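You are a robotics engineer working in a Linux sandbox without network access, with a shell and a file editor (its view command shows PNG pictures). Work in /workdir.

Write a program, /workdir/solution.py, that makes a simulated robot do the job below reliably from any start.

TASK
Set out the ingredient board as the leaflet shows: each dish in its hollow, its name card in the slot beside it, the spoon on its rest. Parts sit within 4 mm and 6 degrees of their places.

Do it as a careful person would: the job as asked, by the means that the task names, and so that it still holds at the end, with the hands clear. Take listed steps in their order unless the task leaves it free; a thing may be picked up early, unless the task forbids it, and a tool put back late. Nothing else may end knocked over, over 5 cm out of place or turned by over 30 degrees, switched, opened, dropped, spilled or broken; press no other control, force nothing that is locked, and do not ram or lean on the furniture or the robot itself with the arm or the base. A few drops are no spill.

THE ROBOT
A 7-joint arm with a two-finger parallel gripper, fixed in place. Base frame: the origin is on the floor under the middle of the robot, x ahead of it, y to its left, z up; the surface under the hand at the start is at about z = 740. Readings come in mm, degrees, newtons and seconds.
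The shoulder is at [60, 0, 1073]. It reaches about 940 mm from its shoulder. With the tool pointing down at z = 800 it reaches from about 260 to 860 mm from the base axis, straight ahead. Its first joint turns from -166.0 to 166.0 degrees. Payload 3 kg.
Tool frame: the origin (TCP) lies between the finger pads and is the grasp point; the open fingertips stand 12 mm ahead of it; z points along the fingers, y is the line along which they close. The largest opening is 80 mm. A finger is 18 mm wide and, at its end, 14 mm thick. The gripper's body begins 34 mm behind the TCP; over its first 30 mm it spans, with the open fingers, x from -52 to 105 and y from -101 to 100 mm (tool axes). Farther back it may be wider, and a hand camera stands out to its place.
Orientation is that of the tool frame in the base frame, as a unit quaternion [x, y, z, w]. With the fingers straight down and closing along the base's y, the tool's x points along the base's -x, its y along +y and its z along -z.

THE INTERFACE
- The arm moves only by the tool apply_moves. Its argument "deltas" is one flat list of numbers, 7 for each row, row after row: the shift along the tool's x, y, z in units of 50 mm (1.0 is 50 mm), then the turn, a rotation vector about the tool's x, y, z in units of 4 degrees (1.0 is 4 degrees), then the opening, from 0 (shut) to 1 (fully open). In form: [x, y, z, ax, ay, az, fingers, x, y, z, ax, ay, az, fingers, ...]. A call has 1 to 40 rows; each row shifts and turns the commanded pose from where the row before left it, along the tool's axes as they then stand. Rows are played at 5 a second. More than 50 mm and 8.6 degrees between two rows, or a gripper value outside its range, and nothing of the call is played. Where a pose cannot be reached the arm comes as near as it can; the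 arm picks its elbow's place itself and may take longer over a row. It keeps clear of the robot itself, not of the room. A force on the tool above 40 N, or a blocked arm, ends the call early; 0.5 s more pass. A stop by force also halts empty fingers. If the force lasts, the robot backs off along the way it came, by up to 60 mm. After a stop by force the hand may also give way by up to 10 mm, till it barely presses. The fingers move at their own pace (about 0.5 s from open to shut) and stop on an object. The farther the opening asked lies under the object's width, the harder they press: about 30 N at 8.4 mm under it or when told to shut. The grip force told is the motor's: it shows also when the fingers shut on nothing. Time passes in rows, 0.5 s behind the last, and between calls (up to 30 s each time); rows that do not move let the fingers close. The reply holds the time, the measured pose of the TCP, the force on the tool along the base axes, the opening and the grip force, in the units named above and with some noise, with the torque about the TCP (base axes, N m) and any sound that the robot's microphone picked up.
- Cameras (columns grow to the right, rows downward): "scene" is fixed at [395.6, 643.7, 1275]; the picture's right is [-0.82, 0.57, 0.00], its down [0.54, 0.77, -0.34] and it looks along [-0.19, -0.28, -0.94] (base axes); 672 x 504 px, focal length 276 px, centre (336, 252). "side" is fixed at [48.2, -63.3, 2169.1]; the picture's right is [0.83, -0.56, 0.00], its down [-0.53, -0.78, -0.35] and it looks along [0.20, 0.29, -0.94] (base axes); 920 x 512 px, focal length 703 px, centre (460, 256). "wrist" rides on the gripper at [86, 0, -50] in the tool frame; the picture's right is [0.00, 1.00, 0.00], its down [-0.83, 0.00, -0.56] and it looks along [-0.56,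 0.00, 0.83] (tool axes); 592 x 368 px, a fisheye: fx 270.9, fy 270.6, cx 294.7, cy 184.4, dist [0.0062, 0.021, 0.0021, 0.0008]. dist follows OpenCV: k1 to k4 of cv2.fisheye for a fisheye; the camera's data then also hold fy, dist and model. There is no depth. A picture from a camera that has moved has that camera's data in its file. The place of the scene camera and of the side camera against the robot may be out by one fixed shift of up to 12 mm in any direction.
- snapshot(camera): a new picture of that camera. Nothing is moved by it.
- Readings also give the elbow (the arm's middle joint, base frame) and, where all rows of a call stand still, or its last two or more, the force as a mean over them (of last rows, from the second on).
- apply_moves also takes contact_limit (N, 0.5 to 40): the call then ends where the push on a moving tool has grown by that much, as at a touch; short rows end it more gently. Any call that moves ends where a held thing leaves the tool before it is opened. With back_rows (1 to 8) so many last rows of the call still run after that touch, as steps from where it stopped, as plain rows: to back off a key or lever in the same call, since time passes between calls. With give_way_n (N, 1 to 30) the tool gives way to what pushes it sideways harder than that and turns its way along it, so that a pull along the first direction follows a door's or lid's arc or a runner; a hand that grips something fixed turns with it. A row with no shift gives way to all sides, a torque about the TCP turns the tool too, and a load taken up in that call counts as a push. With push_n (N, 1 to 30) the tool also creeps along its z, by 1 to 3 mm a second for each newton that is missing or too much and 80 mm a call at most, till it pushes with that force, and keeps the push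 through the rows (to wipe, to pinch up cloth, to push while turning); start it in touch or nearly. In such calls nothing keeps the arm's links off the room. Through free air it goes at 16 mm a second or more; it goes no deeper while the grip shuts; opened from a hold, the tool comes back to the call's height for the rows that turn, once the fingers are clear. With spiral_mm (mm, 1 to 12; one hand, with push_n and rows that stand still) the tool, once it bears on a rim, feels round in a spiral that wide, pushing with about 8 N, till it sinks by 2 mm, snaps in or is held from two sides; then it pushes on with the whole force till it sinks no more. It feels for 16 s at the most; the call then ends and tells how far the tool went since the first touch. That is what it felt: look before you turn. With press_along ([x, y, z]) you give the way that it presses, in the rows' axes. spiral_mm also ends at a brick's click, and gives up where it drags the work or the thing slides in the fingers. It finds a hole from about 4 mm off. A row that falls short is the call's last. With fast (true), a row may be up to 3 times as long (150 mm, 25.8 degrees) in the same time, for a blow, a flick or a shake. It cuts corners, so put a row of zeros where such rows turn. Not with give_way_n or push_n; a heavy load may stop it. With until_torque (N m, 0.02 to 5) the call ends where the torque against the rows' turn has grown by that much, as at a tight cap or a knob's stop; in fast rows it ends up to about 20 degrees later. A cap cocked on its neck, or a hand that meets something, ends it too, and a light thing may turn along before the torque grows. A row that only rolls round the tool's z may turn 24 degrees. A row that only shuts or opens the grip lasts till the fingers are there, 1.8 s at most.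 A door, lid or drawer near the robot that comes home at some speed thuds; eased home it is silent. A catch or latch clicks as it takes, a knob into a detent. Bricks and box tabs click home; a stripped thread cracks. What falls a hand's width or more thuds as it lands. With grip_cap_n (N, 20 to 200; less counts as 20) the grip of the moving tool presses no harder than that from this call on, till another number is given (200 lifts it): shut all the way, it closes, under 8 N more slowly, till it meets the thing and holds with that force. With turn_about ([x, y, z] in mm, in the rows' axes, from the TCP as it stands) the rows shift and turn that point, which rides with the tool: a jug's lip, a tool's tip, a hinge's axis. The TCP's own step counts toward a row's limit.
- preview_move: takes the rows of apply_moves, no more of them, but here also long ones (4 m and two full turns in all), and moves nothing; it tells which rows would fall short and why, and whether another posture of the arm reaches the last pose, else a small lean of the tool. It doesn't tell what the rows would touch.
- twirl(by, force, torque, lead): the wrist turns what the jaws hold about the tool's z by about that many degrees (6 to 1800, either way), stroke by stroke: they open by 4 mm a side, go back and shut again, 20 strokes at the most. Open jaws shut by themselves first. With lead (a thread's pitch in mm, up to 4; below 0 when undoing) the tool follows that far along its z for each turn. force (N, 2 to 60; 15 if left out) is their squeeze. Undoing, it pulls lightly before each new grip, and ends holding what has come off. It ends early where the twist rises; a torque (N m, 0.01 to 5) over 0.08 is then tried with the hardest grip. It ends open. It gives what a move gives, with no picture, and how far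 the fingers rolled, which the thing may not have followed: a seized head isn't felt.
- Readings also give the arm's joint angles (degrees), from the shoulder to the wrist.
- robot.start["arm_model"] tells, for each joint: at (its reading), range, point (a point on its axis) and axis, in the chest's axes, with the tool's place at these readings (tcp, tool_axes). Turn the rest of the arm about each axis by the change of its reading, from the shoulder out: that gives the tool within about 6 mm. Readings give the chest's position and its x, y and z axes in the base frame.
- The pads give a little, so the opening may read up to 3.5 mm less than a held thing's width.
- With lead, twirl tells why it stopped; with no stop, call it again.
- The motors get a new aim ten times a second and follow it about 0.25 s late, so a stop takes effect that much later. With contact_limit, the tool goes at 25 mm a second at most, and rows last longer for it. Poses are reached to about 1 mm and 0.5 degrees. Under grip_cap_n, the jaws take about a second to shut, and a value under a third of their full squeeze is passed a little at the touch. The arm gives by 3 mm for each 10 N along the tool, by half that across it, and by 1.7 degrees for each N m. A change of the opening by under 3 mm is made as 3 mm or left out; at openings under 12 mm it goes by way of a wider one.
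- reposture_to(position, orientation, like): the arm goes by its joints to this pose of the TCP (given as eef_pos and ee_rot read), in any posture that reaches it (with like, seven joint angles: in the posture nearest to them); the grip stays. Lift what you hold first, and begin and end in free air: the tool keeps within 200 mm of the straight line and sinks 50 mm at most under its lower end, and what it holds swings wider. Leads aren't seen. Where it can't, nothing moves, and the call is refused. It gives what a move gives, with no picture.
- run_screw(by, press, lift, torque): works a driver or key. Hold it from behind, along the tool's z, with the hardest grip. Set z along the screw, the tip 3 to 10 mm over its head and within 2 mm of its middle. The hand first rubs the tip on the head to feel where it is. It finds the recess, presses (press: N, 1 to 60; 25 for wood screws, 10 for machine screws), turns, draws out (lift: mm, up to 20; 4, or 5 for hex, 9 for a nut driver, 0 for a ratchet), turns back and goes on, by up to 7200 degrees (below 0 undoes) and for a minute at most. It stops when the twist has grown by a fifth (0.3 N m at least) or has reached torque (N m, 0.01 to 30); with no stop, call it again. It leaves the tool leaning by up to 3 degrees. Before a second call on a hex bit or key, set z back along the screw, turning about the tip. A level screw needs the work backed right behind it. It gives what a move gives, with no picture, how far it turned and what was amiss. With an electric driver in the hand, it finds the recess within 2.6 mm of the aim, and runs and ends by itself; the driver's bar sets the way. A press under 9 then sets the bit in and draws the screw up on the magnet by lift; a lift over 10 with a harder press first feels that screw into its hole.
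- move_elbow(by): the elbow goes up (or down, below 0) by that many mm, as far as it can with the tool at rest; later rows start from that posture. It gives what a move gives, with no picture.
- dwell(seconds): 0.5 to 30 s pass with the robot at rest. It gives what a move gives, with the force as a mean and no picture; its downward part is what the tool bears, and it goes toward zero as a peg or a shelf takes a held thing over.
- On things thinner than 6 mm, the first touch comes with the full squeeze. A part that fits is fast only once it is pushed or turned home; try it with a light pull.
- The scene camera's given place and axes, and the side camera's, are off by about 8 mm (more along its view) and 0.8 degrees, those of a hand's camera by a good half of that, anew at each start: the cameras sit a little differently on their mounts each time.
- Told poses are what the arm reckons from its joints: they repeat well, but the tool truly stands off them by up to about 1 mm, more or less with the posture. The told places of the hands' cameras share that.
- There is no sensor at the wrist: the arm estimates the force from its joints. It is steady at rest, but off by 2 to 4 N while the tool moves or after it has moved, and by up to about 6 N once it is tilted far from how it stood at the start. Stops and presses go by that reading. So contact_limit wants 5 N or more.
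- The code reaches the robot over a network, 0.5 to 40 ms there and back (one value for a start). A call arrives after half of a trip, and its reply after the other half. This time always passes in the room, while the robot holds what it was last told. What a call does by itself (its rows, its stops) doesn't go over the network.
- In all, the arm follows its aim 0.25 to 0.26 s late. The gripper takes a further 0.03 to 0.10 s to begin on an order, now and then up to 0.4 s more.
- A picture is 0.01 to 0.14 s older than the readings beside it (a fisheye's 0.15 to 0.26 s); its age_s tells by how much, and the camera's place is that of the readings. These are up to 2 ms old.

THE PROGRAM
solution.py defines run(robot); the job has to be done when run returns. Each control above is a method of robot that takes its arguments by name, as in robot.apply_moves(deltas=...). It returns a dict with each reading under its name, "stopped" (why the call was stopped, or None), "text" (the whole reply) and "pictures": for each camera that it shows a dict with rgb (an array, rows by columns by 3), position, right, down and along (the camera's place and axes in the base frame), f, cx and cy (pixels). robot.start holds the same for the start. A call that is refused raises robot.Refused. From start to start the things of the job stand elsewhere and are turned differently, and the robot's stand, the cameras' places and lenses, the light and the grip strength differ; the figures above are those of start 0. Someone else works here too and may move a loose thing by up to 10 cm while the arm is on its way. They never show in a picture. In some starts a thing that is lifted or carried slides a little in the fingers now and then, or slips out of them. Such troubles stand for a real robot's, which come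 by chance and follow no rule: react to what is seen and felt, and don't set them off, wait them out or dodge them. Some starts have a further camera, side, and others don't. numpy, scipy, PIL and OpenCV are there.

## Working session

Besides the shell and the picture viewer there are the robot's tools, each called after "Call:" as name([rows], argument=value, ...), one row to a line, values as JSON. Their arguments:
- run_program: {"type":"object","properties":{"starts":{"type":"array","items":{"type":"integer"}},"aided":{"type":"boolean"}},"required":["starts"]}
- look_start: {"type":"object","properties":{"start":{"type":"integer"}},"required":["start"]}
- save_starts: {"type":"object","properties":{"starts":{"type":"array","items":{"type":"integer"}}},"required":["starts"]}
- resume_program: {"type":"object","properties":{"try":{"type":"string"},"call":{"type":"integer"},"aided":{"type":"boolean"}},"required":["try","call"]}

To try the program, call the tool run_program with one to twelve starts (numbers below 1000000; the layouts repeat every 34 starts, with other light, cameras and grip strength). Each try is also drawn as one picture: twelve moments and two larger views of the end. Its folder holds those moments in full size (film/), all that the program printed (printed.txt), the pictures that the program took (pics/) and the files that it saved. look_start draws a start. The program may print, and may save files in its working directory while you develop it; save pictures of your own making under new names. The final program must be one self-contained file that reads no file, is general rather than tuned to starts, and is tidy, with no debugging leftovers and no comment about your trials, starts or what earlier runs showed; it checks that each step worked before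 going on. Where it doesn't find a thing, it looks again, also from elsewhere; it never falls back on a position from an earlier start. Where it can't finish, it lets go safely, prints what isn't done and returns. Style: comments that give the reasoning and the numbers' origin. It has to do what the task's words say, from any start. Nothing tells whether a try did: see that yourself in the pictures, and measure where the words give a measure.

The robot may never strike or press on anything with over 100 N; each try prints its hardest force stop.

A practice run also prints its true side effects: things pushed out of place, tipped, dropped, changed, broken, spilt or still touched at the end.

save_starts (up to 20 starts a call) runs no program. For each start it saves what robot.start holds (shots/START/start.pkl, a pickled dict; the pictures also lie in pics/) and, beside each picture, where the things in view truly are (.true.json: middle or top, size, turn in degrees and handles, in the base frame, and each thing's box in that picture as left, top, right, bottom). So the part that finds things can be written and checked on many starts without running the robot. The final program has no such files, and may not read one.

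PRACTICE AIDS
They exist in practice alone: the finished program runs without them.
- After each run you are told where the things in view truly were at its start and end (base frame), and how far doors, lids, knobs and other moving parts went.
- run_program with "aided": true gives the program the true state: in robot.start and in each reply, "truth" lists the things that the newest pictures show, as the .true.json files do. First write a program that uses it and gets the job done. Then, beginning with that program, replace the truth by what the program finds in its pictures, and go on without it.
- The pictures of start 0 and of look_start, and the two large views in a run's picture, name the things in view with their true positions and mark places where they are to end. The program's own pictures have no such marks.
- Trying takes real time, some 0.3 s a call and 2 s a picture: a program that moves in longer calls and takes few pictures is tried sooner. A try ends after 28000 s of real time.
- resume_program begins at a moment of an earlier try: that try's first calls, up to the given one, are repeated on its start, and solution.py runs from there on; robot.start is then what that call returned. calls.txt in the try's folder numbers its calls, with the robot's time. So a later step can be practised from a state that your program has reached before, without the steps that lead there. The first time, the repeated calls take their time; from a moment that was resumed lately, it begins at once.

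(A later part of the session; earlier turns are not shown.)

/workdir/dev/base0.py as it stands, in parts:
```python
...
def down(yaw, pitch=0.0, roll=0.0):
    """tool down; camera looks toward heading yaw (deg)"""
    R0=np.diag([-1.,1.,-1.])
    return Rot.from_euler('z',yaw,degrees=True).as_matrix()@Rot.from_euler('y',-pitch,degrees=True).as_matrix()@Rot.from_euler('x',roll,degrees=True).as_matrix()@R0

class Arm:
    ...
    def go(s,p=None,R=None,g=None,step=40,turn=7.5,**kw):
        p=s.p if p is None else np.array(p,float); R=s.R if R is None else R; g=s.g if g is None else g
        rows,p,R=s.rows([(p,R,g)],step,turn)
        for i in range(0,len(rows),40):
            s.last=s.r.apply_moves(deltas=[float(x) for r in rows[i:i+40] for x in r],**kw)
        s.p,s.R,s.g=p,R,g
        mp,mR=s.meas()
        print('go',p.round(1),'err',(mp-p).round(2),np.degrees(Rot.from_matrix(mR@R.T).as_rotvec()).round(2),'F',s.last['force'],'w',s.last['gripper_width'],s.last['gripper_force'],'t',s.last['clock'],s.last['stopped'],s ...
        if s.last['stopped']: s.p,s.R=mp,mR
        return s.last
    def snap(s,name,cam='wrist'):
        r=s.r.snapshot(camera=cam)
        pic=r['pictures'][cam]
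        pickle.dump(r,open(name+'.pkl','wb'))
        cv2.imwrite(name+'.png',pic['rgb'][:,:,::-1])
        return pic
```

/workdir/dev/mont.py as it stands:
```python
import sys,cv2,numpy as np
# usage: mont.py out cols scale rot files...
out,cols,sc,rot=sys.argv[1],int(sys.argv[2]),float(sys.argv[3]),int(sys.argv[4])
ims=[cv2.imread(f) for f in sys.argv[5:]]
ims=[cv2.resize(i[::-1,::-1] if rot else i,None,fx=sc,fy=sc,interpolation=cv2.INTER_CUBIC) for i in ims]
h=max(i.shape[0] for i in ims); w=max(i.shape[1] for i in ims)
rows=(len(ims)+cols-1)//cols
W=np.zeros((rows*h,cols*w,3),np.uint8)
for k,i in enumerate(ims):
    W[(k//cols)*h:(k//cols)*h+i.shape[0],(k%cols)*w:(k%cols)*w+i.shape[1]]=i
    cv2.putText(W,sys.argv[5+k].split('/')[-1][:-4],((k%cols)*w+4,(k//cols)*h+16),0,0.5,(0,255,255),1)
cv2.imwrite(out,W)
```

View /workdir/v/a.png

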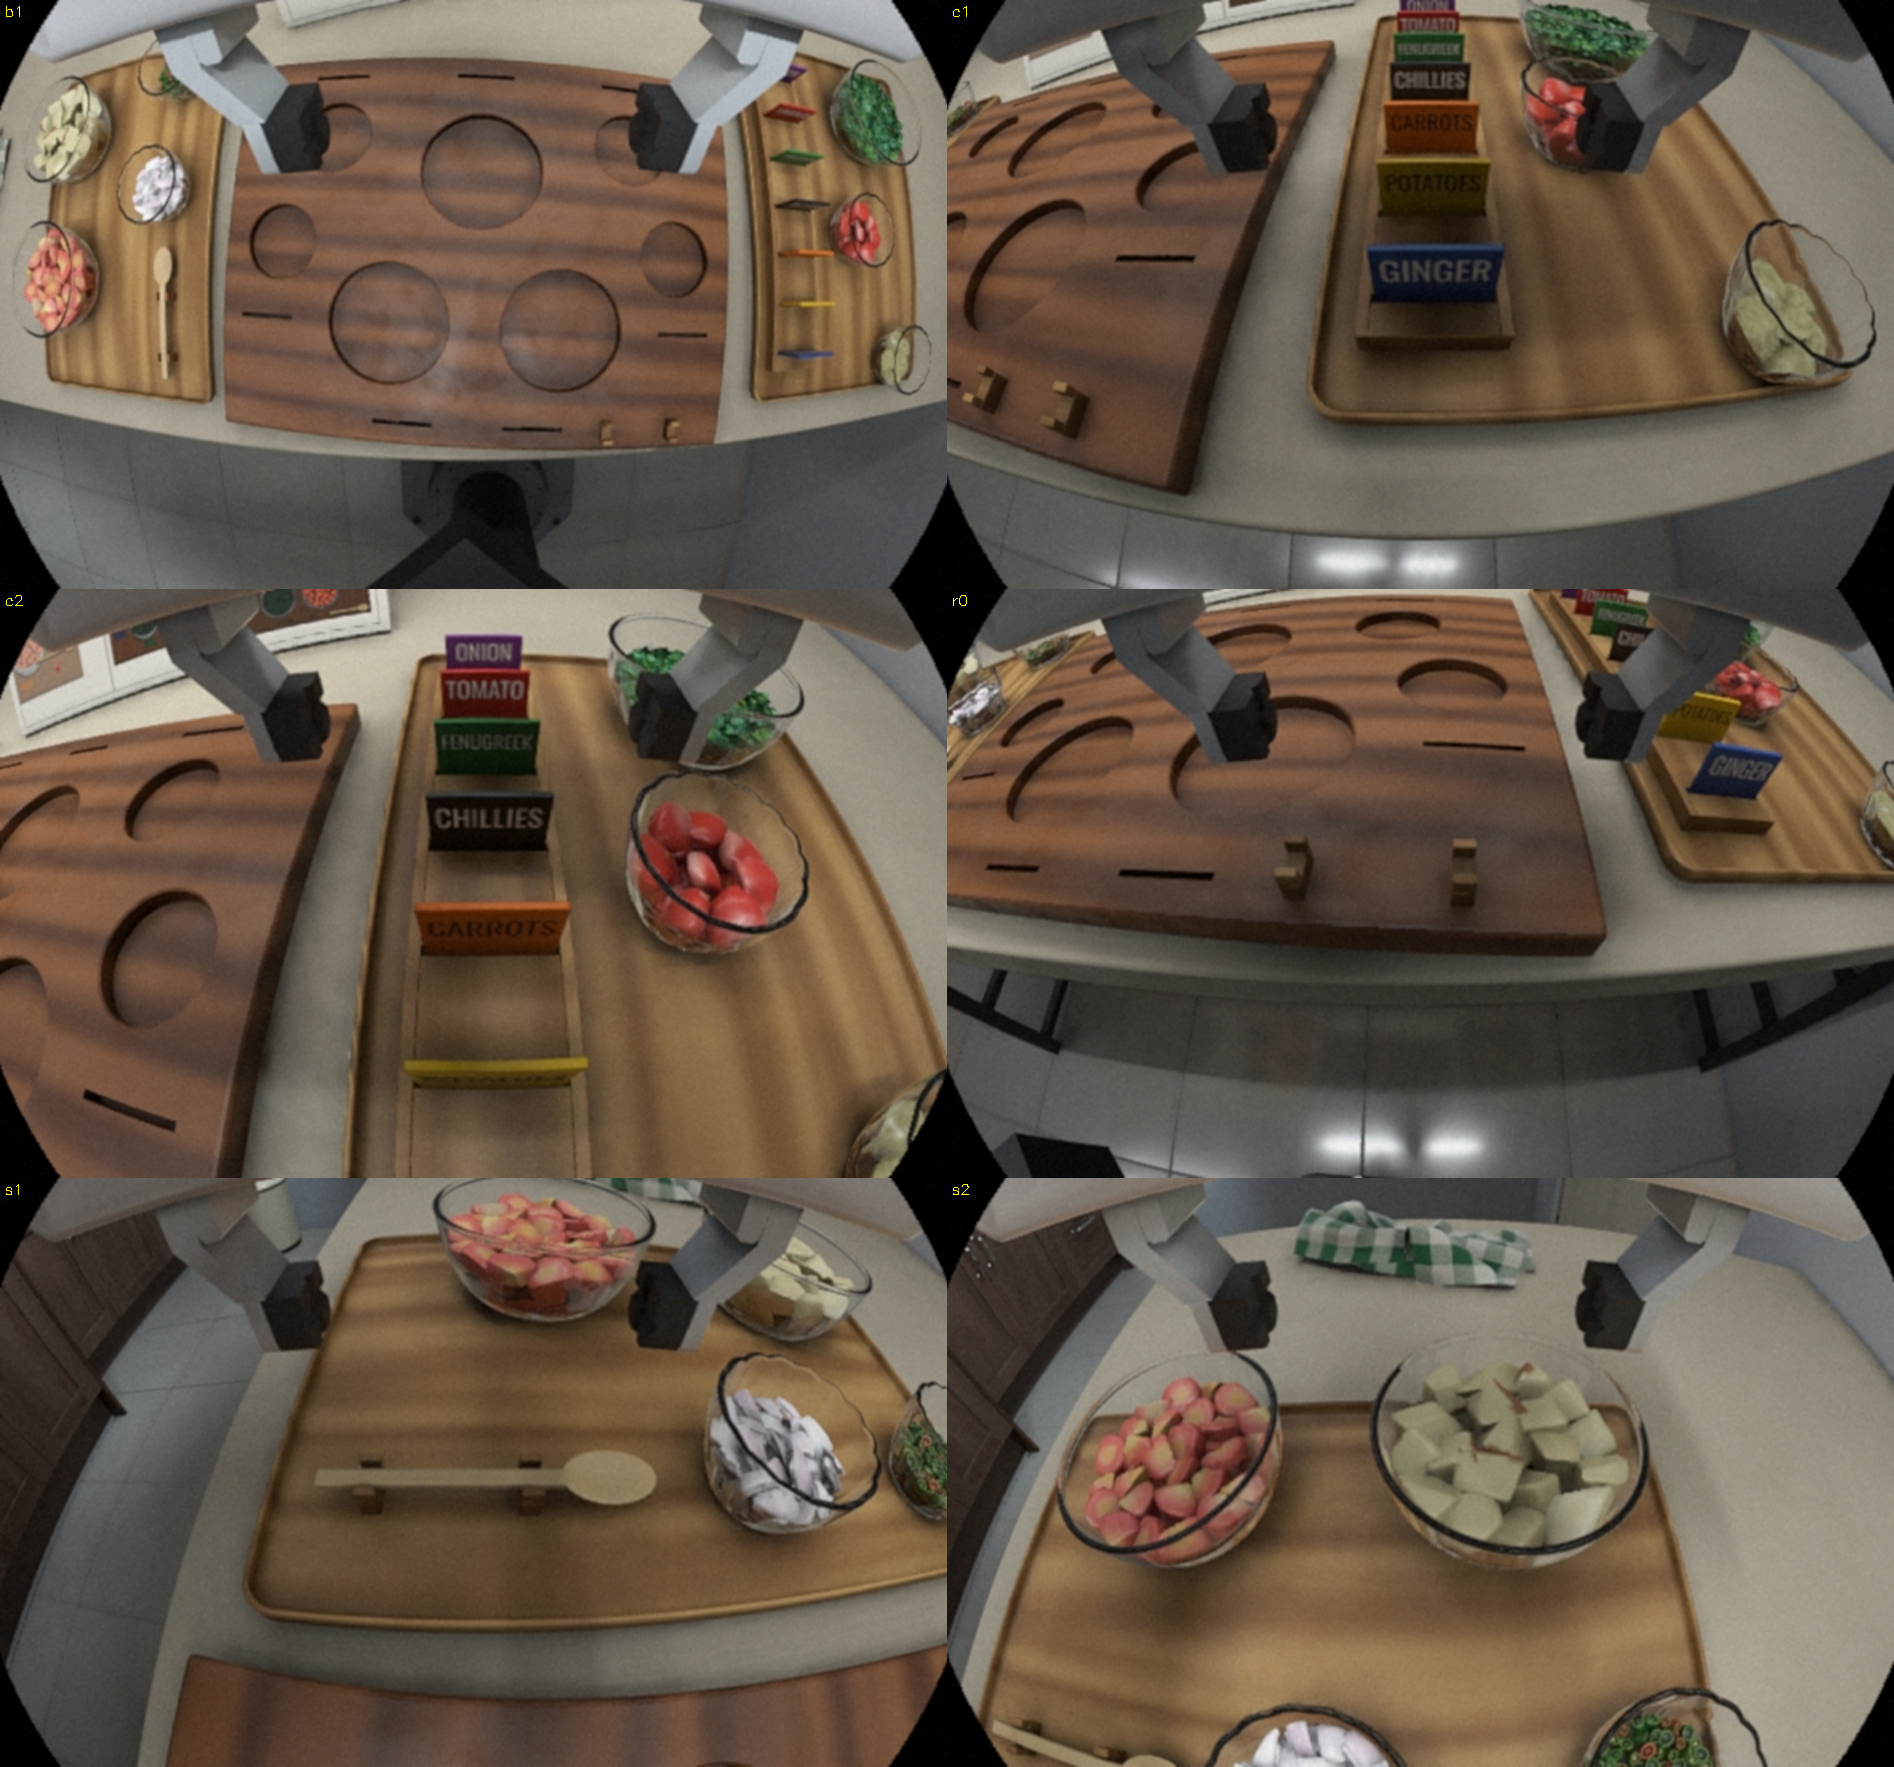

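View /workdir/runs/004_start0/film.png

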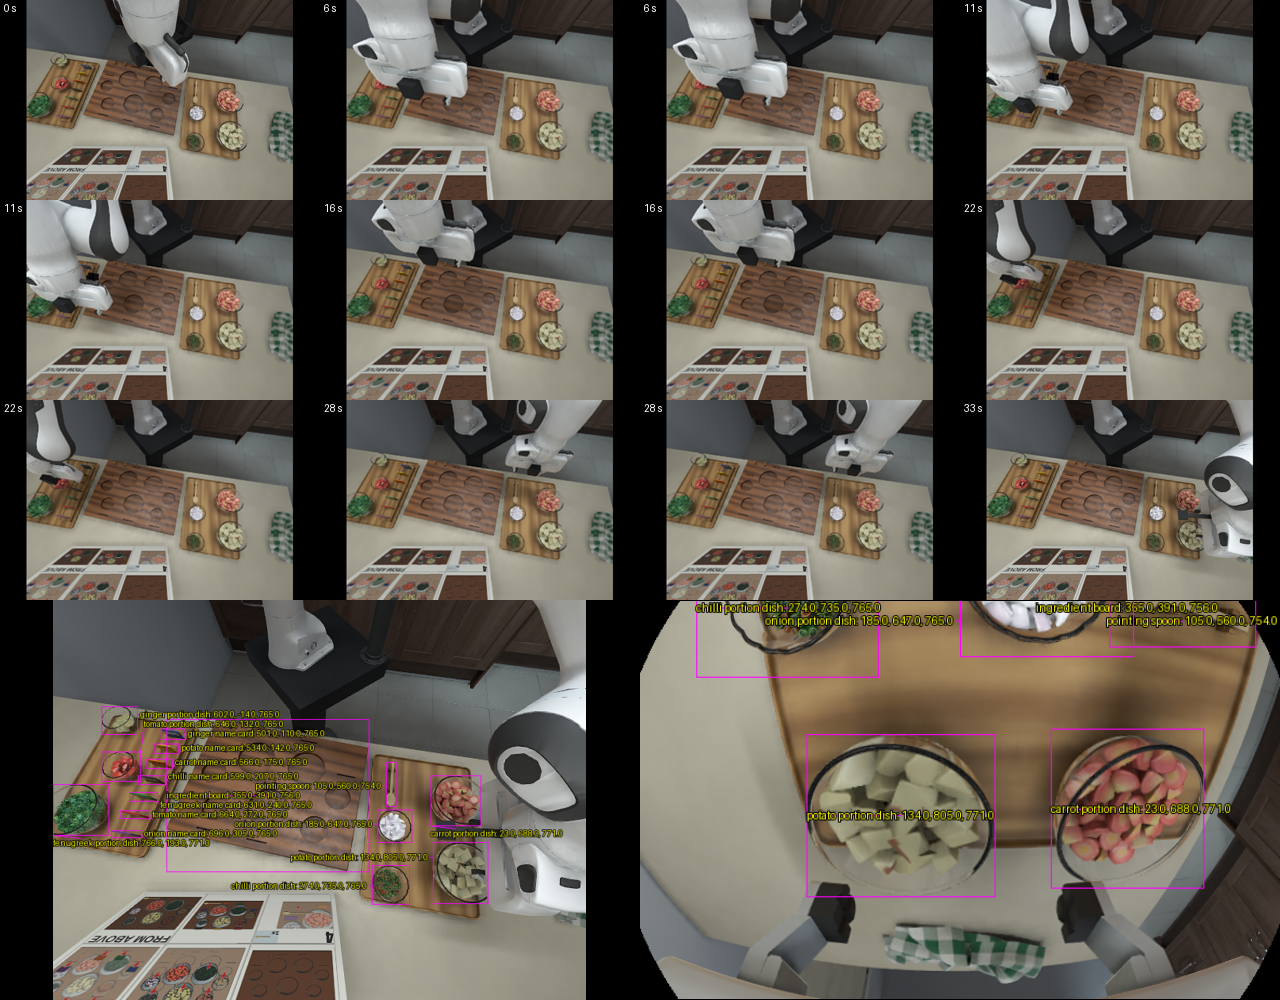

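```bash
cd /workdir; cat > dev/cam0.py <<'EOF'
import numpy as np, cv2, pickle
from scipy.spatial.transform import Rotation as Rot
class Cam:
    def __init__(s,pic):
        s.rgb=pic['rgb']; s.p=np.array(pic['position'],float)
        R=np.array([pic['right'],pic['down'],pic['along']],float).T
        u,_,v=np.linalg.svd(R); s.R=u@v
        s.fx=pic['f']; s.fy=pic.get('fy',pic['f']); s.cx=pic['cx']; s.cy=pic['cy']; s.k=pic.get('dist') if pic.get('model')=='fisheye' else None
    def proj(s,P):
        q=(np.asarray(P,float)-s.p)@s.R
        if s.k is None:
            return np.stack([s.cx+s.fx*q[...,0]/q[...,2],s.cy+s.fy*q[...,1]/q[...,2]],-1)
        r=np.hypot(q[...,0],q[...,1])+1e-9; t=np.arctan2(r,q[...,2]); t2=t*t; k=s.k
        d=t*(1+t2*(k[0]+t2*(k[1]+t2*(k[2]+t2*k[3]))))/r
        return np.stack([s.cx+s.fx*d*q[...,0],s.cy+s.fy*d*q[...,1]],-1)
    def ray(s,uv):
        uv=np.asarray(uv,float); x=(uv[...,0]-s.cx)/s.fx; y=(uv[...,1]-s.cy)/s.fy
        if s.k is None: d=np.stack([x,y,np.ones_like(x)],-1)
        else:
            td=np.hypot(x,y)+1e-12; t=td.copy(); k=s.k
            for i in range(12):
                t2=t*t; t=td/(1+t2*(k[0]+t2*(k[1]+t2*(k[2]+t2*k[3]))))
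            d=np.stack([np.sin(t)*x/td,np.sin(t)*y/td,np.cos(t)],-1)
        d=d@s.R.T
        return d/np.linalg.norm(d,axis=-1,keepdims=True)
    def hit(s,uv,z):
        d=s.ray(uv); return s.p+d*((z-s.p[2])/d[...,2])[...,None]
    def plan(s,c,yaw,z,w,h,res):
        a=np.radians(yaw); ex=np.array([np.cos(a),np.sin(a),0]); ey=np.array([-np.sin(a),np.cos(a),0])
        X,Y=np.meshgrid(np.arange(-w/2,w/2+1e-6,res),np.arange(h/2,-h/2-1e-6,-res))
        P=np.array([c[0],c[1],z])+X[...,None]*ex+Y[...,None]*ey
        uv=s.proj(P).astype(np.float32)
        return cv2.remap(s.rgb,uv[...,0],uv[...,1],cv2.INTER_CUBIC)
def load(f):
    r=pickle.load(open(f,'rb')); return Cam(list(r['pictures'].values())[0]),r
EOF
cat > dev/t1.py <<'EOF'
import sys; sys.path.insert(0,'dev')
from cam0 import *
ims=[]
for n in ['b0','b1']:
    c,r=load(f'runs/004_start0/{n}.pkl')
    im=c.plan([355,391],-48,758,480,370,0.5).copy()
    for x in range(-200,201,100): cv2.line(im,(480+2*x,0),(480+2*x,740),(0,255,255),1)
    for y in range(-100,101,100): cv2.line(im,(0,370+2*y),(960,370+2*y),(0,255,255),1)
    cv2.rectangle(im,(40,40),(920,700),(0,255,0),1)
    ims.append(im)
cv2.imwrite('v/a.png',np.hstack(ims)[:,:,::-1])
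EOF
python3 dev/t1.py
```

```text
(no output)
```

View /workdir/v/a.png

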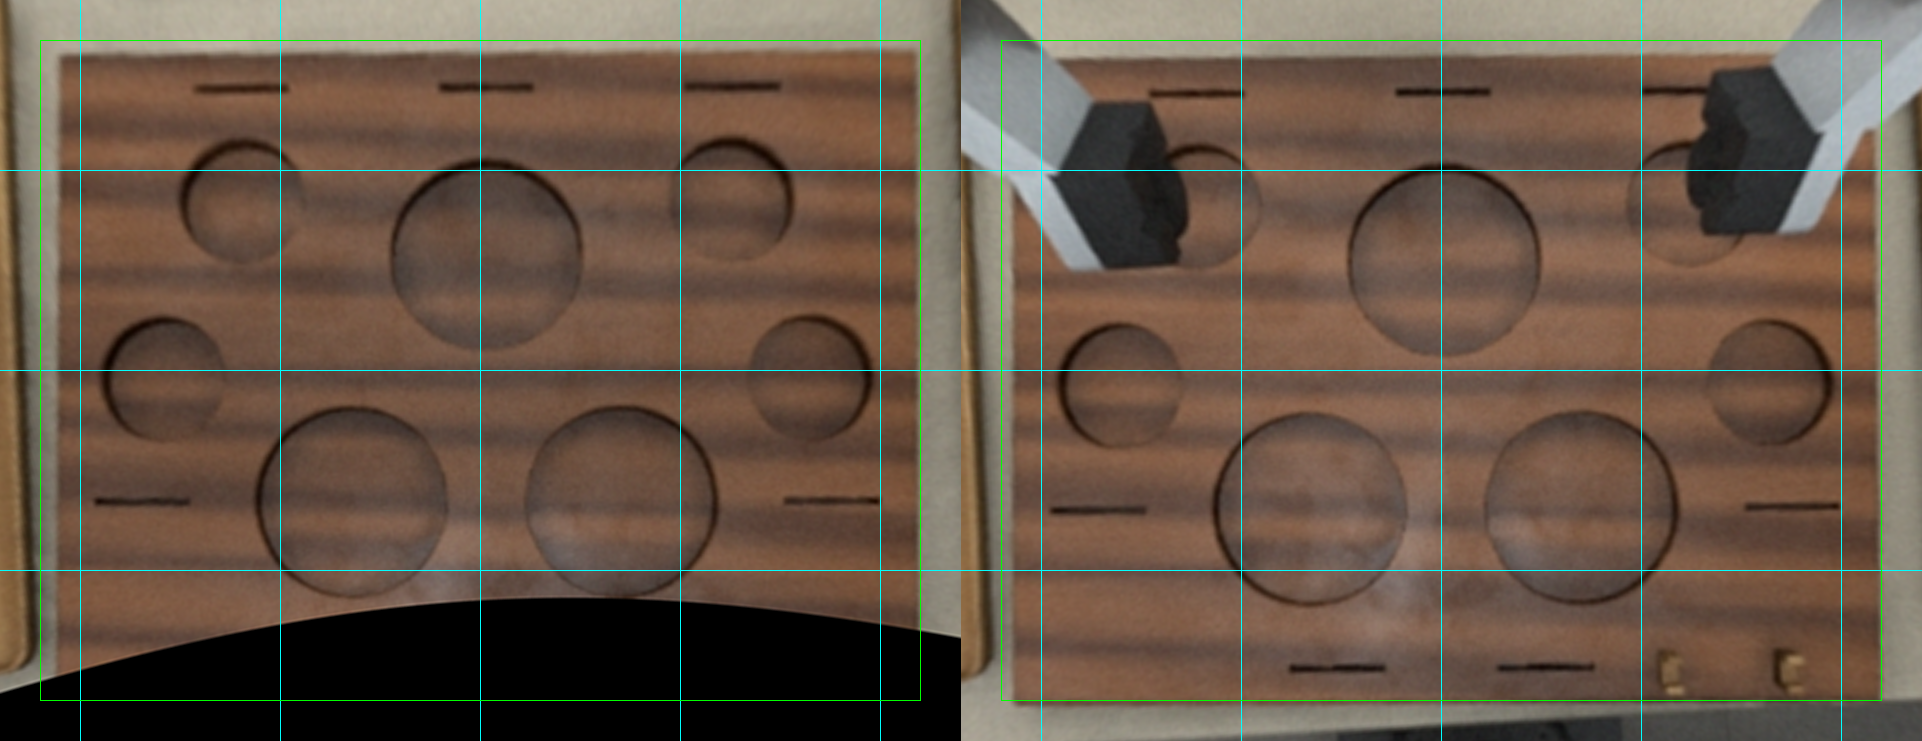

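```bash
cd /workdir; sed -i "s/^        print('go'/        if s.verbose: print('go'/; s/        s.n=0/        s.n=0; s.verbose=False/" dev/base0.py; cat dev/base0.py > solution.py; cat >> solution.py <<'EOF'

def run(robot):
    T={t['name']:t for t in robot.start['truth']}
    a=Arm(robot)
    b=np.array(T['ingredient board']['centre']); h=T['onion name card']['yaw']+90
    f=np.array([np.cos(np.radians(h)),np.sin(np.radians(h)),0]); l=np.array([-f[1],f[0],0])
    def at(u,v,z): 
        p=b+u*f+v*l; p[2]=z; return p
    k=0
    for (u,v,z,y,p) in [(0,0,1000,0,-34),(-30,0,950,0,-20),(0,0,950,0,0),(0,100,900,0,-15),(0,-100,900,0,-15),(100,-100,880,0,-15),(100,100,880,0,-15),(-80,100,880,0,-15),(-80,-100,880,0,-15),
                        (-60,-100,870,-90,-15),(60,-100,870,-90,-15),(0,0,980,-90,-20),(0,60,920,-90,0),(0,0,980,-45,-20),(0,0,980,45,-20),(0,0,980,90,-20),(60,100,870,90,-15),(-60,100,870,90,-15),(0,-60,920,90,0),(-140,-130,830,90,0),(-140,-170,830,0,-15),(-140,-130,830,-90,0)]:
        a.go(at(u,v,z),down(h+y,p)); a.go(); a.snap('b%02d'%k); k+=1
    a.go(at(0,-300,900),down(h-90,0)); a.go(); a.snap('c0')
    a.go(at(50,-300,860),down(h-140,0)); a.go(); a.snap('c1')
    a.go(at(-20,-250,900),down(h-90,0));
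    a.go(at(-100,0,950),down(h));
    a.go(at(-20,280,900),down(h+90,0)); a.snap('d0')
    a.go(at(-20,300,860),down(h+90,20)); a.snap('d1')
    a.go(at(-20,380,880),down(h+90,-15)); a.snap('d2')
    a.go(at(130,380,880),down(h+90,-15)); a.snap('d3')
    a.go(at(100,220,830),down(h+90,15)); a.snap('d4')
    a.go(at(-60,300,850),down(h+90,-20)); a.snap('d5')
    a.go(at(-30,300,850),down(h,-20)); a.snap('d6')
    for w in [0.5,0.25,0.0]:
        a.go(at(0,0,950),g=w); a.go(); a.snap('w%d'%(w*80)); print(a.last['gripper_width'])
EOF
```

```text
(no output)
```

Call:
run_program(starts=[0], aided=true)

```text
start 0: the program ran to its end; ended at 89 s after 97 calls; force stops 0; side effects: none; picture: runs/005_start0/film.png
truly, at the start (base frame, mm): ingredient board middle [355.0, 391.0, 756.0], turned -48.0 degrees; pointing spoon middle [105.0, 560.0, 754.0], turned 45.0 degrees; potato portion dish middle [134.0, 805.0, 771.0], turned -134.0 degrees; potato name card middle [534.0, 142.0, 765.0], turned -45.0 degrees; tomato portion dish middle [646.0, 132.0, 765.0], turned -29.0 degrees; tomato name card middle [664.0, 272.0, 765.0], turned -45.0 degrees; chilli portion dish middle [274.0, 735.0, 765.0], turned -102.0 degrees; chilli name card middle [599.0, 207.0, 765.0], turned -45.0 degrees; ginger portion dish middle [602.0, -14.0, 765.0], turned -147.0 degrees; ginger name card middle [501.0, 110.0, 765.0], turned -45.0 degrees; onion portion dish middle [185.0, 647.0, 765.0], turned -45.0 degrees; onion name card middle [696.0, 305.0, 765.0], turned -45.0 degrees; fenugreek portion dish middle [766.0, 193.0, 771.0], turned -45.0 degrees; fenugreek name card middle [631.0, 240.0, 765.0], turned -45.0 degrees; carrot portion dish middle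 [23.0, 688.0, 771.0], turned -25.0 degrees; carrot name card middle [566.0, 175.0, 765.0], turned -45.0 degrees
truly, at the end (base frame, mm): ingredient board middle [355.0, 391.0, 756.0], turned -48.0 degrees; pointing spoon middle [105.0, 560.0, 754.0], turned 45.0 degrees; potato portion dish middle [134.0, 805.0, 771.0], turned -134.0 degrees; potato name card middle [534.0, 142.0, 765.0], turned -45.0 degrees; tomato portion dish middle [646.0, 132.0, 765.0], turned -29.0 degrees; tomato name card middle [664.0, 272.0, 765.0], turned -45.0 degrees; chilli portion dish middle [274.0, 735.0, 765.0], turned -102.0 degrees; chilli name card middle [599.0, 207.0, 765.0], turned -45.0 degrees; ginger portion dish middle [602.0, -14.0, 765.0], turned -147.0 degrees; ginger name card middle [501.0, 110.0, 765.0], turned -45.0 degrees; onion portion dish middle [185.0, 647.0, 765.0], turned -45.0 degrees; onion name card middle [696.0, 305.0, 765.0], turned -45.0 degrees; fenugreek portion dish middle [766.0, 193.0, 771.0], turned -45.0 degrees; fenugreek name card middle [631.0, 240.0, 765.0], turned -45.0 degrees; carrot portion dish middle [23.0, 688.0, 771.0], turned -25.0 degrees; carrot name card middle [566.0, 175.0, 765.0], turned -45.0 degrees
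40.2
19.9
0.0
```

```bash
cd /workdir/runs/005_start0; python3 ../../dev/mont.py ../../v/a.png 2 1.5 1 c1.png d1.png d4.png d5.png b20.png w0.png
```

```text
(no output)
```

View /workdir/v/a.png

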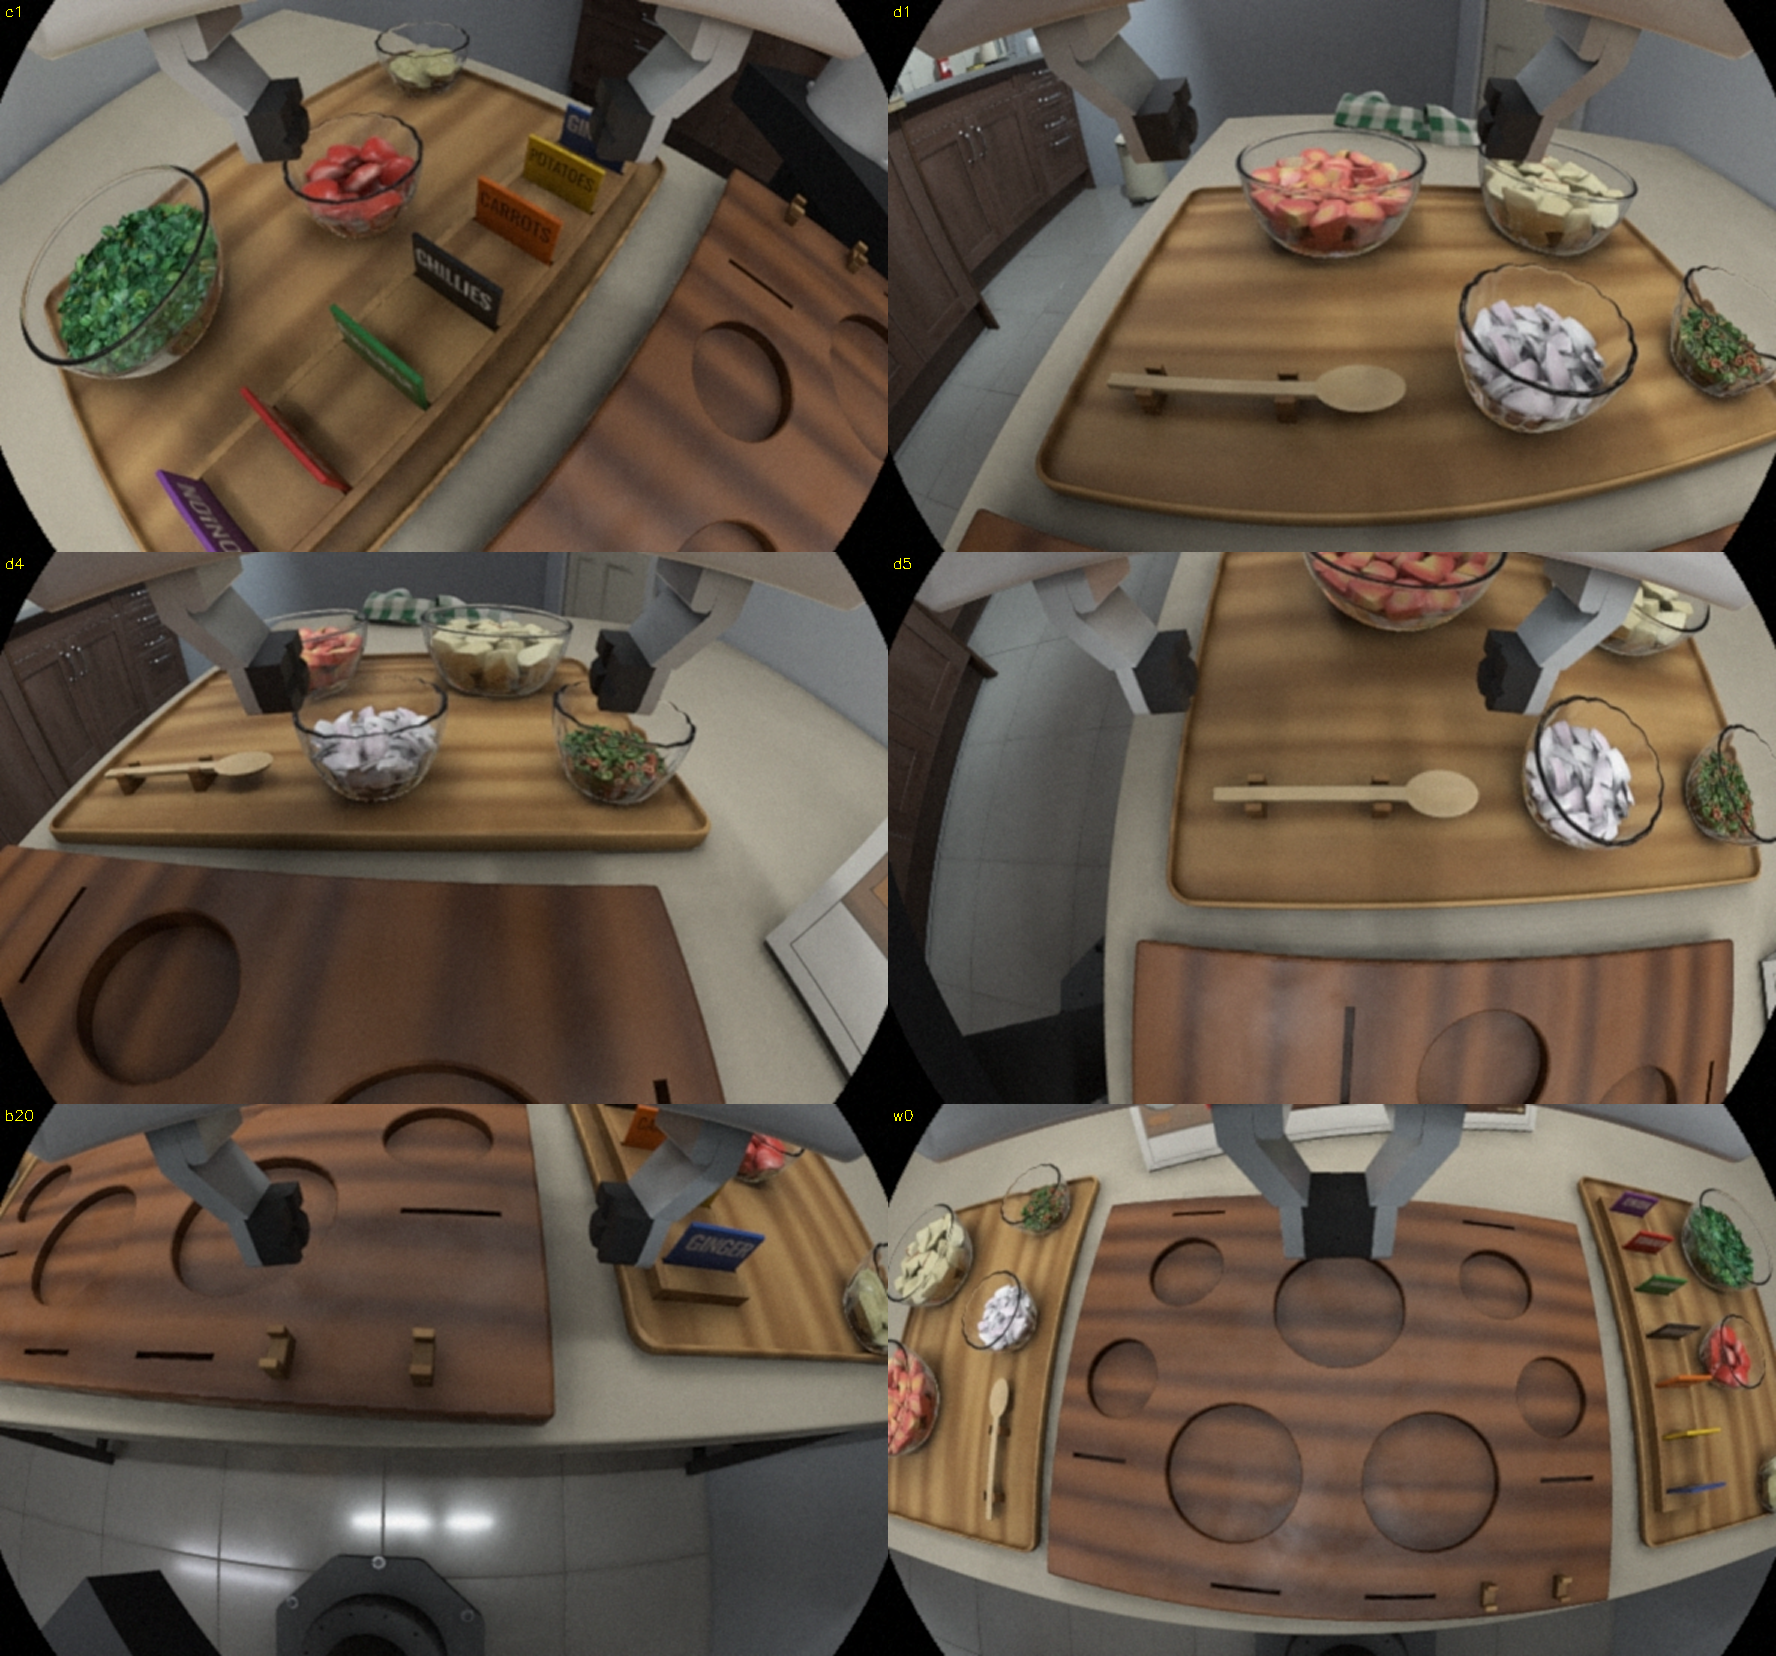

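```bash
cd /workdir; cat > dev/ba.py <<'EOF'
import sys,glob; sys.path.insert(0,'dev')
from cam0 import *
from scipy.optimize import least_squares
from scipy import ndimage as ndi
import copy
np.set_printoptions(precision=2,suppress=True,linewidth=150)
SL=np.array([[-125,147],[0,147],[125,147],[-176,-65],[176,-65],[-53,-147],[53,-147]],float)
def bpt(B,xy,dz=0):
    a=np.radians(B[3]); xy=np.asarray(xy,float)
    return np.stack([B[0]+np.cos(a)*xy[...,0]-np.sin(a)*xy[...,1],B[1]+np.sin(a)*xy[...,0]+np.cos(a)*xy[...,1],B[2]+dz+0*xy[...,0]],-1)
def corr(c,h):
    d=copy.copy(c); d.p=c.p+c.R@h[:3]; d.R=c.R@Rot.from_rotvec(np.radians(h[3:6])).as_matrix()
    if len(h)>6: d.fx=c.fx*(1+h[6]/100); d.fy=c.fy*(1+h[6]/100); d.cx=c.cx+h[7]; d.cy=c.cy+h[8]
    return d
def slot(c,B,xy,win):
    res=0.25; W=48+2*win+8; H=2*win+14
    uv=c.proj(bpt(B,[[xy[0]-26,xy[1]],[xy[0]+26,xy[1]]]))
    for u,v in uv:
        if not(8<u<584 and 8<v<360) or np.hypot(u-295,v-184)>285: return None
        if v>250 and (100<u<250 or 360<u<500): return None
        if v>320: return None
    im=c.plan(bpt(B,xy),B[3],B[2],W,H,res)[:,:,0].astype(np.float32)
    bg=ndi.uniform_filter(ndi.grey_closing(ndi.gaussian_filter(im,2),size=(41,1)),(9,9))
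    d=1-im/np.maximum(bg,1)
    m=ndi.uniform_filter(d,(14,192),mode='constant')
    cy,cx=(np.array(im.shape)-1)//2; k=int(win/res)
    sub=m[cy-k:cy+k+1,cx-k:cx+k+1]; iy,ix=np.unravel_index(sub.argmax(),sub.shape)
    if sub.max()<0.25: return None
    iy+=cy-k; ix+=cx-k
    lat=[];wd=[]
    for a,b in [(-84,0),(0,84)]:
        pr=d[iy-20:iy+21,ix+a:ix+b].mean(1); pr=pr-min(pr[:3].mean(),pr[-3:].mean()); w=np.clip(pr-0.35*pr.max(),0,None)
        lat.append(iy-20+(w*np.arange(41)).sum()/w.sum()); wd.append(np.sum(pr>pr.max()/2)*res)
    pr=d[iy-6:iy+7].mean(0); lv=np.median(pr[ix-80:ix+80])/2
    ends=[]
    for sg in (-1,1):
        j=ix+sg*70
        while 0<j<len(pr)-1 and pr[j]>lv: j+=sg
        ends.append(j-sg*(lv-pr[j])/(pr[j-sg]-pr[j]+1e-9))
    L=(ends[1]-ends[0])*res
    if abs(L-48)>4: return None
    sl=(lat[1]-lat[0])/84; mid=np.mean(lat)
    pts=np.array([[xy[0]+(e-cx)*res,xy[1]-(mid+sl*(e-ix)-cy)*res] for e in ends])
    return c.proj(bpt(B,pts)),L,np.mean(wd)
if __name__=='__main__':
    fs=sorted(glob.glob('runs/005_start0/b*.pkl'))
    cams=[load(f)[0] for f in fs]
    B=np.array([355,391,756,-48.]); h=np.zeros(6); S=SL.copy(); L=48
    for it,win in enumerate([12,5,3,3]):
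        obs=[]
        for i,c in enumerate(cams):
            cc=corr(c,h)
            for j,xy in enumerate(S):
                o=slot(cc,B,xy,win)
                if o is not None: obs.append((i,j,o[0],o[1],o[2]))
        nh=6 if it<3 else 9
        if nh==9: h=np.r_[h,0,0,0]
        def res(x):
            B=x[:4]; h=x[4:4+nh]; S=x[4+nh:18+nh].reshape(7,2); L=x[-1]
            cs=[corr(c,h) for c in cams]; r=[]
            for i,j,uv,_,_ in obs:
                P=bpt(B,[S[j]+[-L/2,0],S[j]+[L/2,0]]); r.append((cs[i].proj(P)-uv).ravel())
            r.append(100*np.array([S[:,0].mean(),S[:3,1].mean()+S[5:,1].mean(),S[2,1]-S[0,1]+S[4,1]-S[3,1]]))
            return np.concatenate(r)
        o=least_squares(res,np.r_[B,h,S.ravel(),L],loss='soft_l1',f_scale=0.5)
        x=o.x; B=x[:4]; h=x[4:4+nh]; S=x[4+nh:18+nh].reshape(7,2); L=x[-1]
        print(len(obs),'rms',np.sqrt(np.mean(o.fun**2)),'B',B,'h',h,'L',L); 
        if it>=2: print(S.ravel())
        if it==2:
            pickle.dump((B,h,S),open('dev/cal0.pkl','wb'))
            for i,c in enumerate(cams):
                cc=corr(c,h); e=[(cc.hit(uv,B[2])-bpt(B,[S[j]+[-L/2,0],S[j]+[L/2,0]])).mean(0)[:2] for ii,j,uv,_,_ in obs if ii==i]
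                if e: print(i,len(e),np.mean(e,0),np.std(e,0),[ (round(o[3],1),o[4]) for o in obs if o[0]==i][:3].__repr__().replace('np.float64',''))
EOF
python3 dev/ba.py
```

```text
83 rms 0.20900569080225317 B [354.17 391.52 757.41 -47.79] h [ 1.27  0.44 -4.05 -0.19  0.19  0.1 ] L 48.321726543233524
85 rms 0.21225646712766502 B [354.17 391.52 757.4  -47.79] h [ 1.3   0.43 -4.03 -0.19  0.19  0.1 ] L 48.31370959906952
85 rms 0.21237465432120048 B [354.17 391.52 757.4  -47.79] h [ 1.3   0.43 -4.03 -0.19  0.19  0.1 ] L 48.31408622081251
[-124.26  145.42    0.72  145.52  125.63  145.49 -174.24  -65.43  175.61  -65.5   -54.1  -145.45   50.64 -145.5 ]
0 4 [-0.06 -0.07] [0.13 0.18] [((48.0), (3.625)), ((47.5), (3.375)), ((48.1), (3.625))]
1 5 [-0.01  0.12] [0.14 0.19] [((47.7), (3.375)), ((48.5), (3.625)), ((48.0), (3.25))]
2 5 [ 0.07 -0.07] [0.13 0.12] [((47.6), (4.125)), ((48.0), (3.875)), ((49.2), (4.625))]
3 4 [-0.14  0.16] [0.17 0.19] [((48.3), (3.75)), ((48.2), (3.75)), ((47.6), (3.25))]
4 3 [ 0.06 -0.  ] [0.16 0.03] [((48.1), (3.375)), ((48.5), (3.5)), ((48.4), (3.5))]
5 3 [-0.01  0.07] [0.12 0.14] [((47.8), (3.5)), ((47.9), (3.25)), ((48.8), (3.5))]
6 3 [0.15 0.17] [0.11 0.08] [((48.1), (3.25)), ((47.8), (3.25)), ((48.7), (3.75))]
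7 4 [-0.12 -0.06] [0.2  0.18] [((48.2), (3.25)), ((47.3), (3.25)), ((49.0), (4.0))]
8 4 [-0.19  0.33] [0.25 0.2 ] [((47.5), (3.5)), ((48.1), (3.125)), ((49.0), (3.625))]
9 4 [0.14 0.07] [0.09 0.03] [((48.2), (3.0)), ((48.9), (4.0)), ((48.1), (3.25))]
10 2 [ 0.08 -0.16] [0.06 0.04] [((48.5), (3.5)), ((48.5), (3.5))]
11 4 [-0.11 -0.07] [0.09 0.03] [((47.7), (3.5)), ((48.0), (3.375)), ((48.1), (3.625))]
12 4 [-0.41  0.34] [0.18 0.18] [((48.1), (3.375)), ((48.0), (3.25)), ((48.3), (3.5))]
13 7 [ 0.03 -0.22] [0.06 0.13] [((48.0), (3.625)), ((48.1), (3.5)), ((48.9), (4.25))]
14 6 [ 0.12 -0.18] [0.21 0.19] [((47.9), (3.625)), ((48.5), (3.875)), ((46.6), (3.625))]
15 5 [0.02 0.14] [0.13 0.05] [((47.8), (3.25)), ((48.6), (3.875)), ((48.3), (3.5))]
16 3 [-0.04 -0.26] [0.12 0.15] [((48.4), (3.5)), ((48.3), (3.25)), ((48.4), (3.625))]
17 4 [-0.02 -0.1 ] [0.18 0.09] [((48.1), (3.5)), ((48.3), (3.125)), ((48.1), (3.5))]
18 5 [0.03 0.11] [0.18 0.03] [((47.9), (3.375)), ((48.7), (3.625)), ((47.5), (3.75))]
19 3 [-0.03  0.42] [0.25 0.5 ] [((47.8), (4.5)), ((48.5), (3.5)), ((48.9), (3.375))]
20 3 [-0.12  0.11] [0.09 0.14] [((48.2), (3.125)), ((48.5), (3.375)), ((48.4), (3.375))]
85 rms 0.2043124879411911 B [354.18 391.52 757.35 -47.79] h [ 1.09  0.34 -4.36 -0.13 -0.05  0.09  0.13 -1.28 -0.33] L 48.31568723348361
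[-124.26  145.43    0.73  145.51  125.62  145.49 -174.22  -65.4   175.63  -65.46  -54.11 -145.43   50.61 -145.53]
```

```bash
cd /workdir; cat > dev/t2.py <<'EOF'
import sys; sys.path.insert(0,'dev')
from ba import *
B,h,S=pickle.load(open('dev/cal0.pkl','rb'))
B[:2]=bpt(B,[0.7,0])[:2]
fs=sorted(glob.glob('runs/005_start0/b*.pkl'))
cams=[corr(load(f)[0],h) for f in fs]
ims=[]
for c in cams:
    X,Y=np.meshgrid(np.arange(-230,230.01,0.5),np.arange(175,-175.01,-0.5))
    uv=c.proj(bpt(B,np.stack([X,Y],-1))).astype(np.float32)
    u,v=uv[...,0],uv[...,1]
    ok=(u>2)&(u<590)&(v>2)&(v<320)&(np.hypot(u-295,v-184)<285)&~((v>250)&(((u>100)&(u<250))|((u>360)&(u<500))))
    im=cv2.remap(c.rgb,u,v,cv2.INTER_CUBIC).astype(np.float32); im[~ok]=np.nan; ims.append(im)
M=np.nan_to_num(np.nanmean(ims,0))
cv2.imwrite('v/a.png',cv2.resize(np.clip(M*1.5,0,255).astype(np.uint8),None,fx=1.5,fy=1.5)[:,:,::-1])
g=M[:,:,0]
def samp(P): return ndi.map_coordinates(g,[(175-P[...,1])*2,(P[...,0]+230)*2],order=1)
for c0,r0 in [((-125,87),31),((0,60),49),((125,87),31),((-165,-3),31),((165,-3),31),((-68,-65),49),((68,-65),49)]:
    c0=np.array(c0,float)
    for it in range(3):
        a=np.linspace(0,2*np.pi,90,endpoint=False); e=np.stack([np.cos(a),np.sin(a)],-1); rr=np.arange(r0-5,r0+5,0.1)
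        pr=samp(c0+rr[None,:,None]*e[:,None]); d=ndi.gaussian_filter1d(pr,5,axis=1,order=1); r=rr[d.argmax(1)]
        P=c0+r[:,None]*e
        o=least_squares(lambda x:np.hypot(*(P-x[:2]).T)-x[2],[*c0,r0],loss='soft_l1',f_scale=0.3); c0=o.x[:2]; r0=o.x[2]
    print(o.x,np.std(o.fun))
for ax,lo,hi in [(0,-226,-214),(0,214,226),(1,-171,-159),(1,159,171)]:
    t=np.arange(lo,hi,0.1); s=np.linspace(-100,100,50)
    P=np.stack(np.meshgrid(t,s),-1); P=P if ax==0 else P[...,::-1]
    pr=ndi.map_coordinates(M[:,:,1],[(175-P[...,1])*2,(P[...,0]+230)*2],order=1).mean(0); print(ax,t[np.abs(ndi.gaussian_filter1d(pr,4,order=1)).argmax()])
print(B)
EOF
python3 dev/t2.py 2>&1 | grep -v Warn
```

```text
[-124.4    87.87   31.83] 0.19034283556798193
[ 0.11 60.05 48.9 ] 0.21196788954125953
[124.39  87.85  31.86] 0.17875057793986743
[-164.02   -2.88   31.94] 0.32662181339721613
[164.02  -2.75  31.76] 0.17579393242533106
[-68.43 -65.48  49.  ] 0.17745607307595723
[ 68.6  -65.36  48.92] 0.22165267478436151
0 -218.40000000000043
0 218.29999999999976
1 -163.70000000000041
1 163.69999999999973
[354.64 391.   757.4  -47.79]
```

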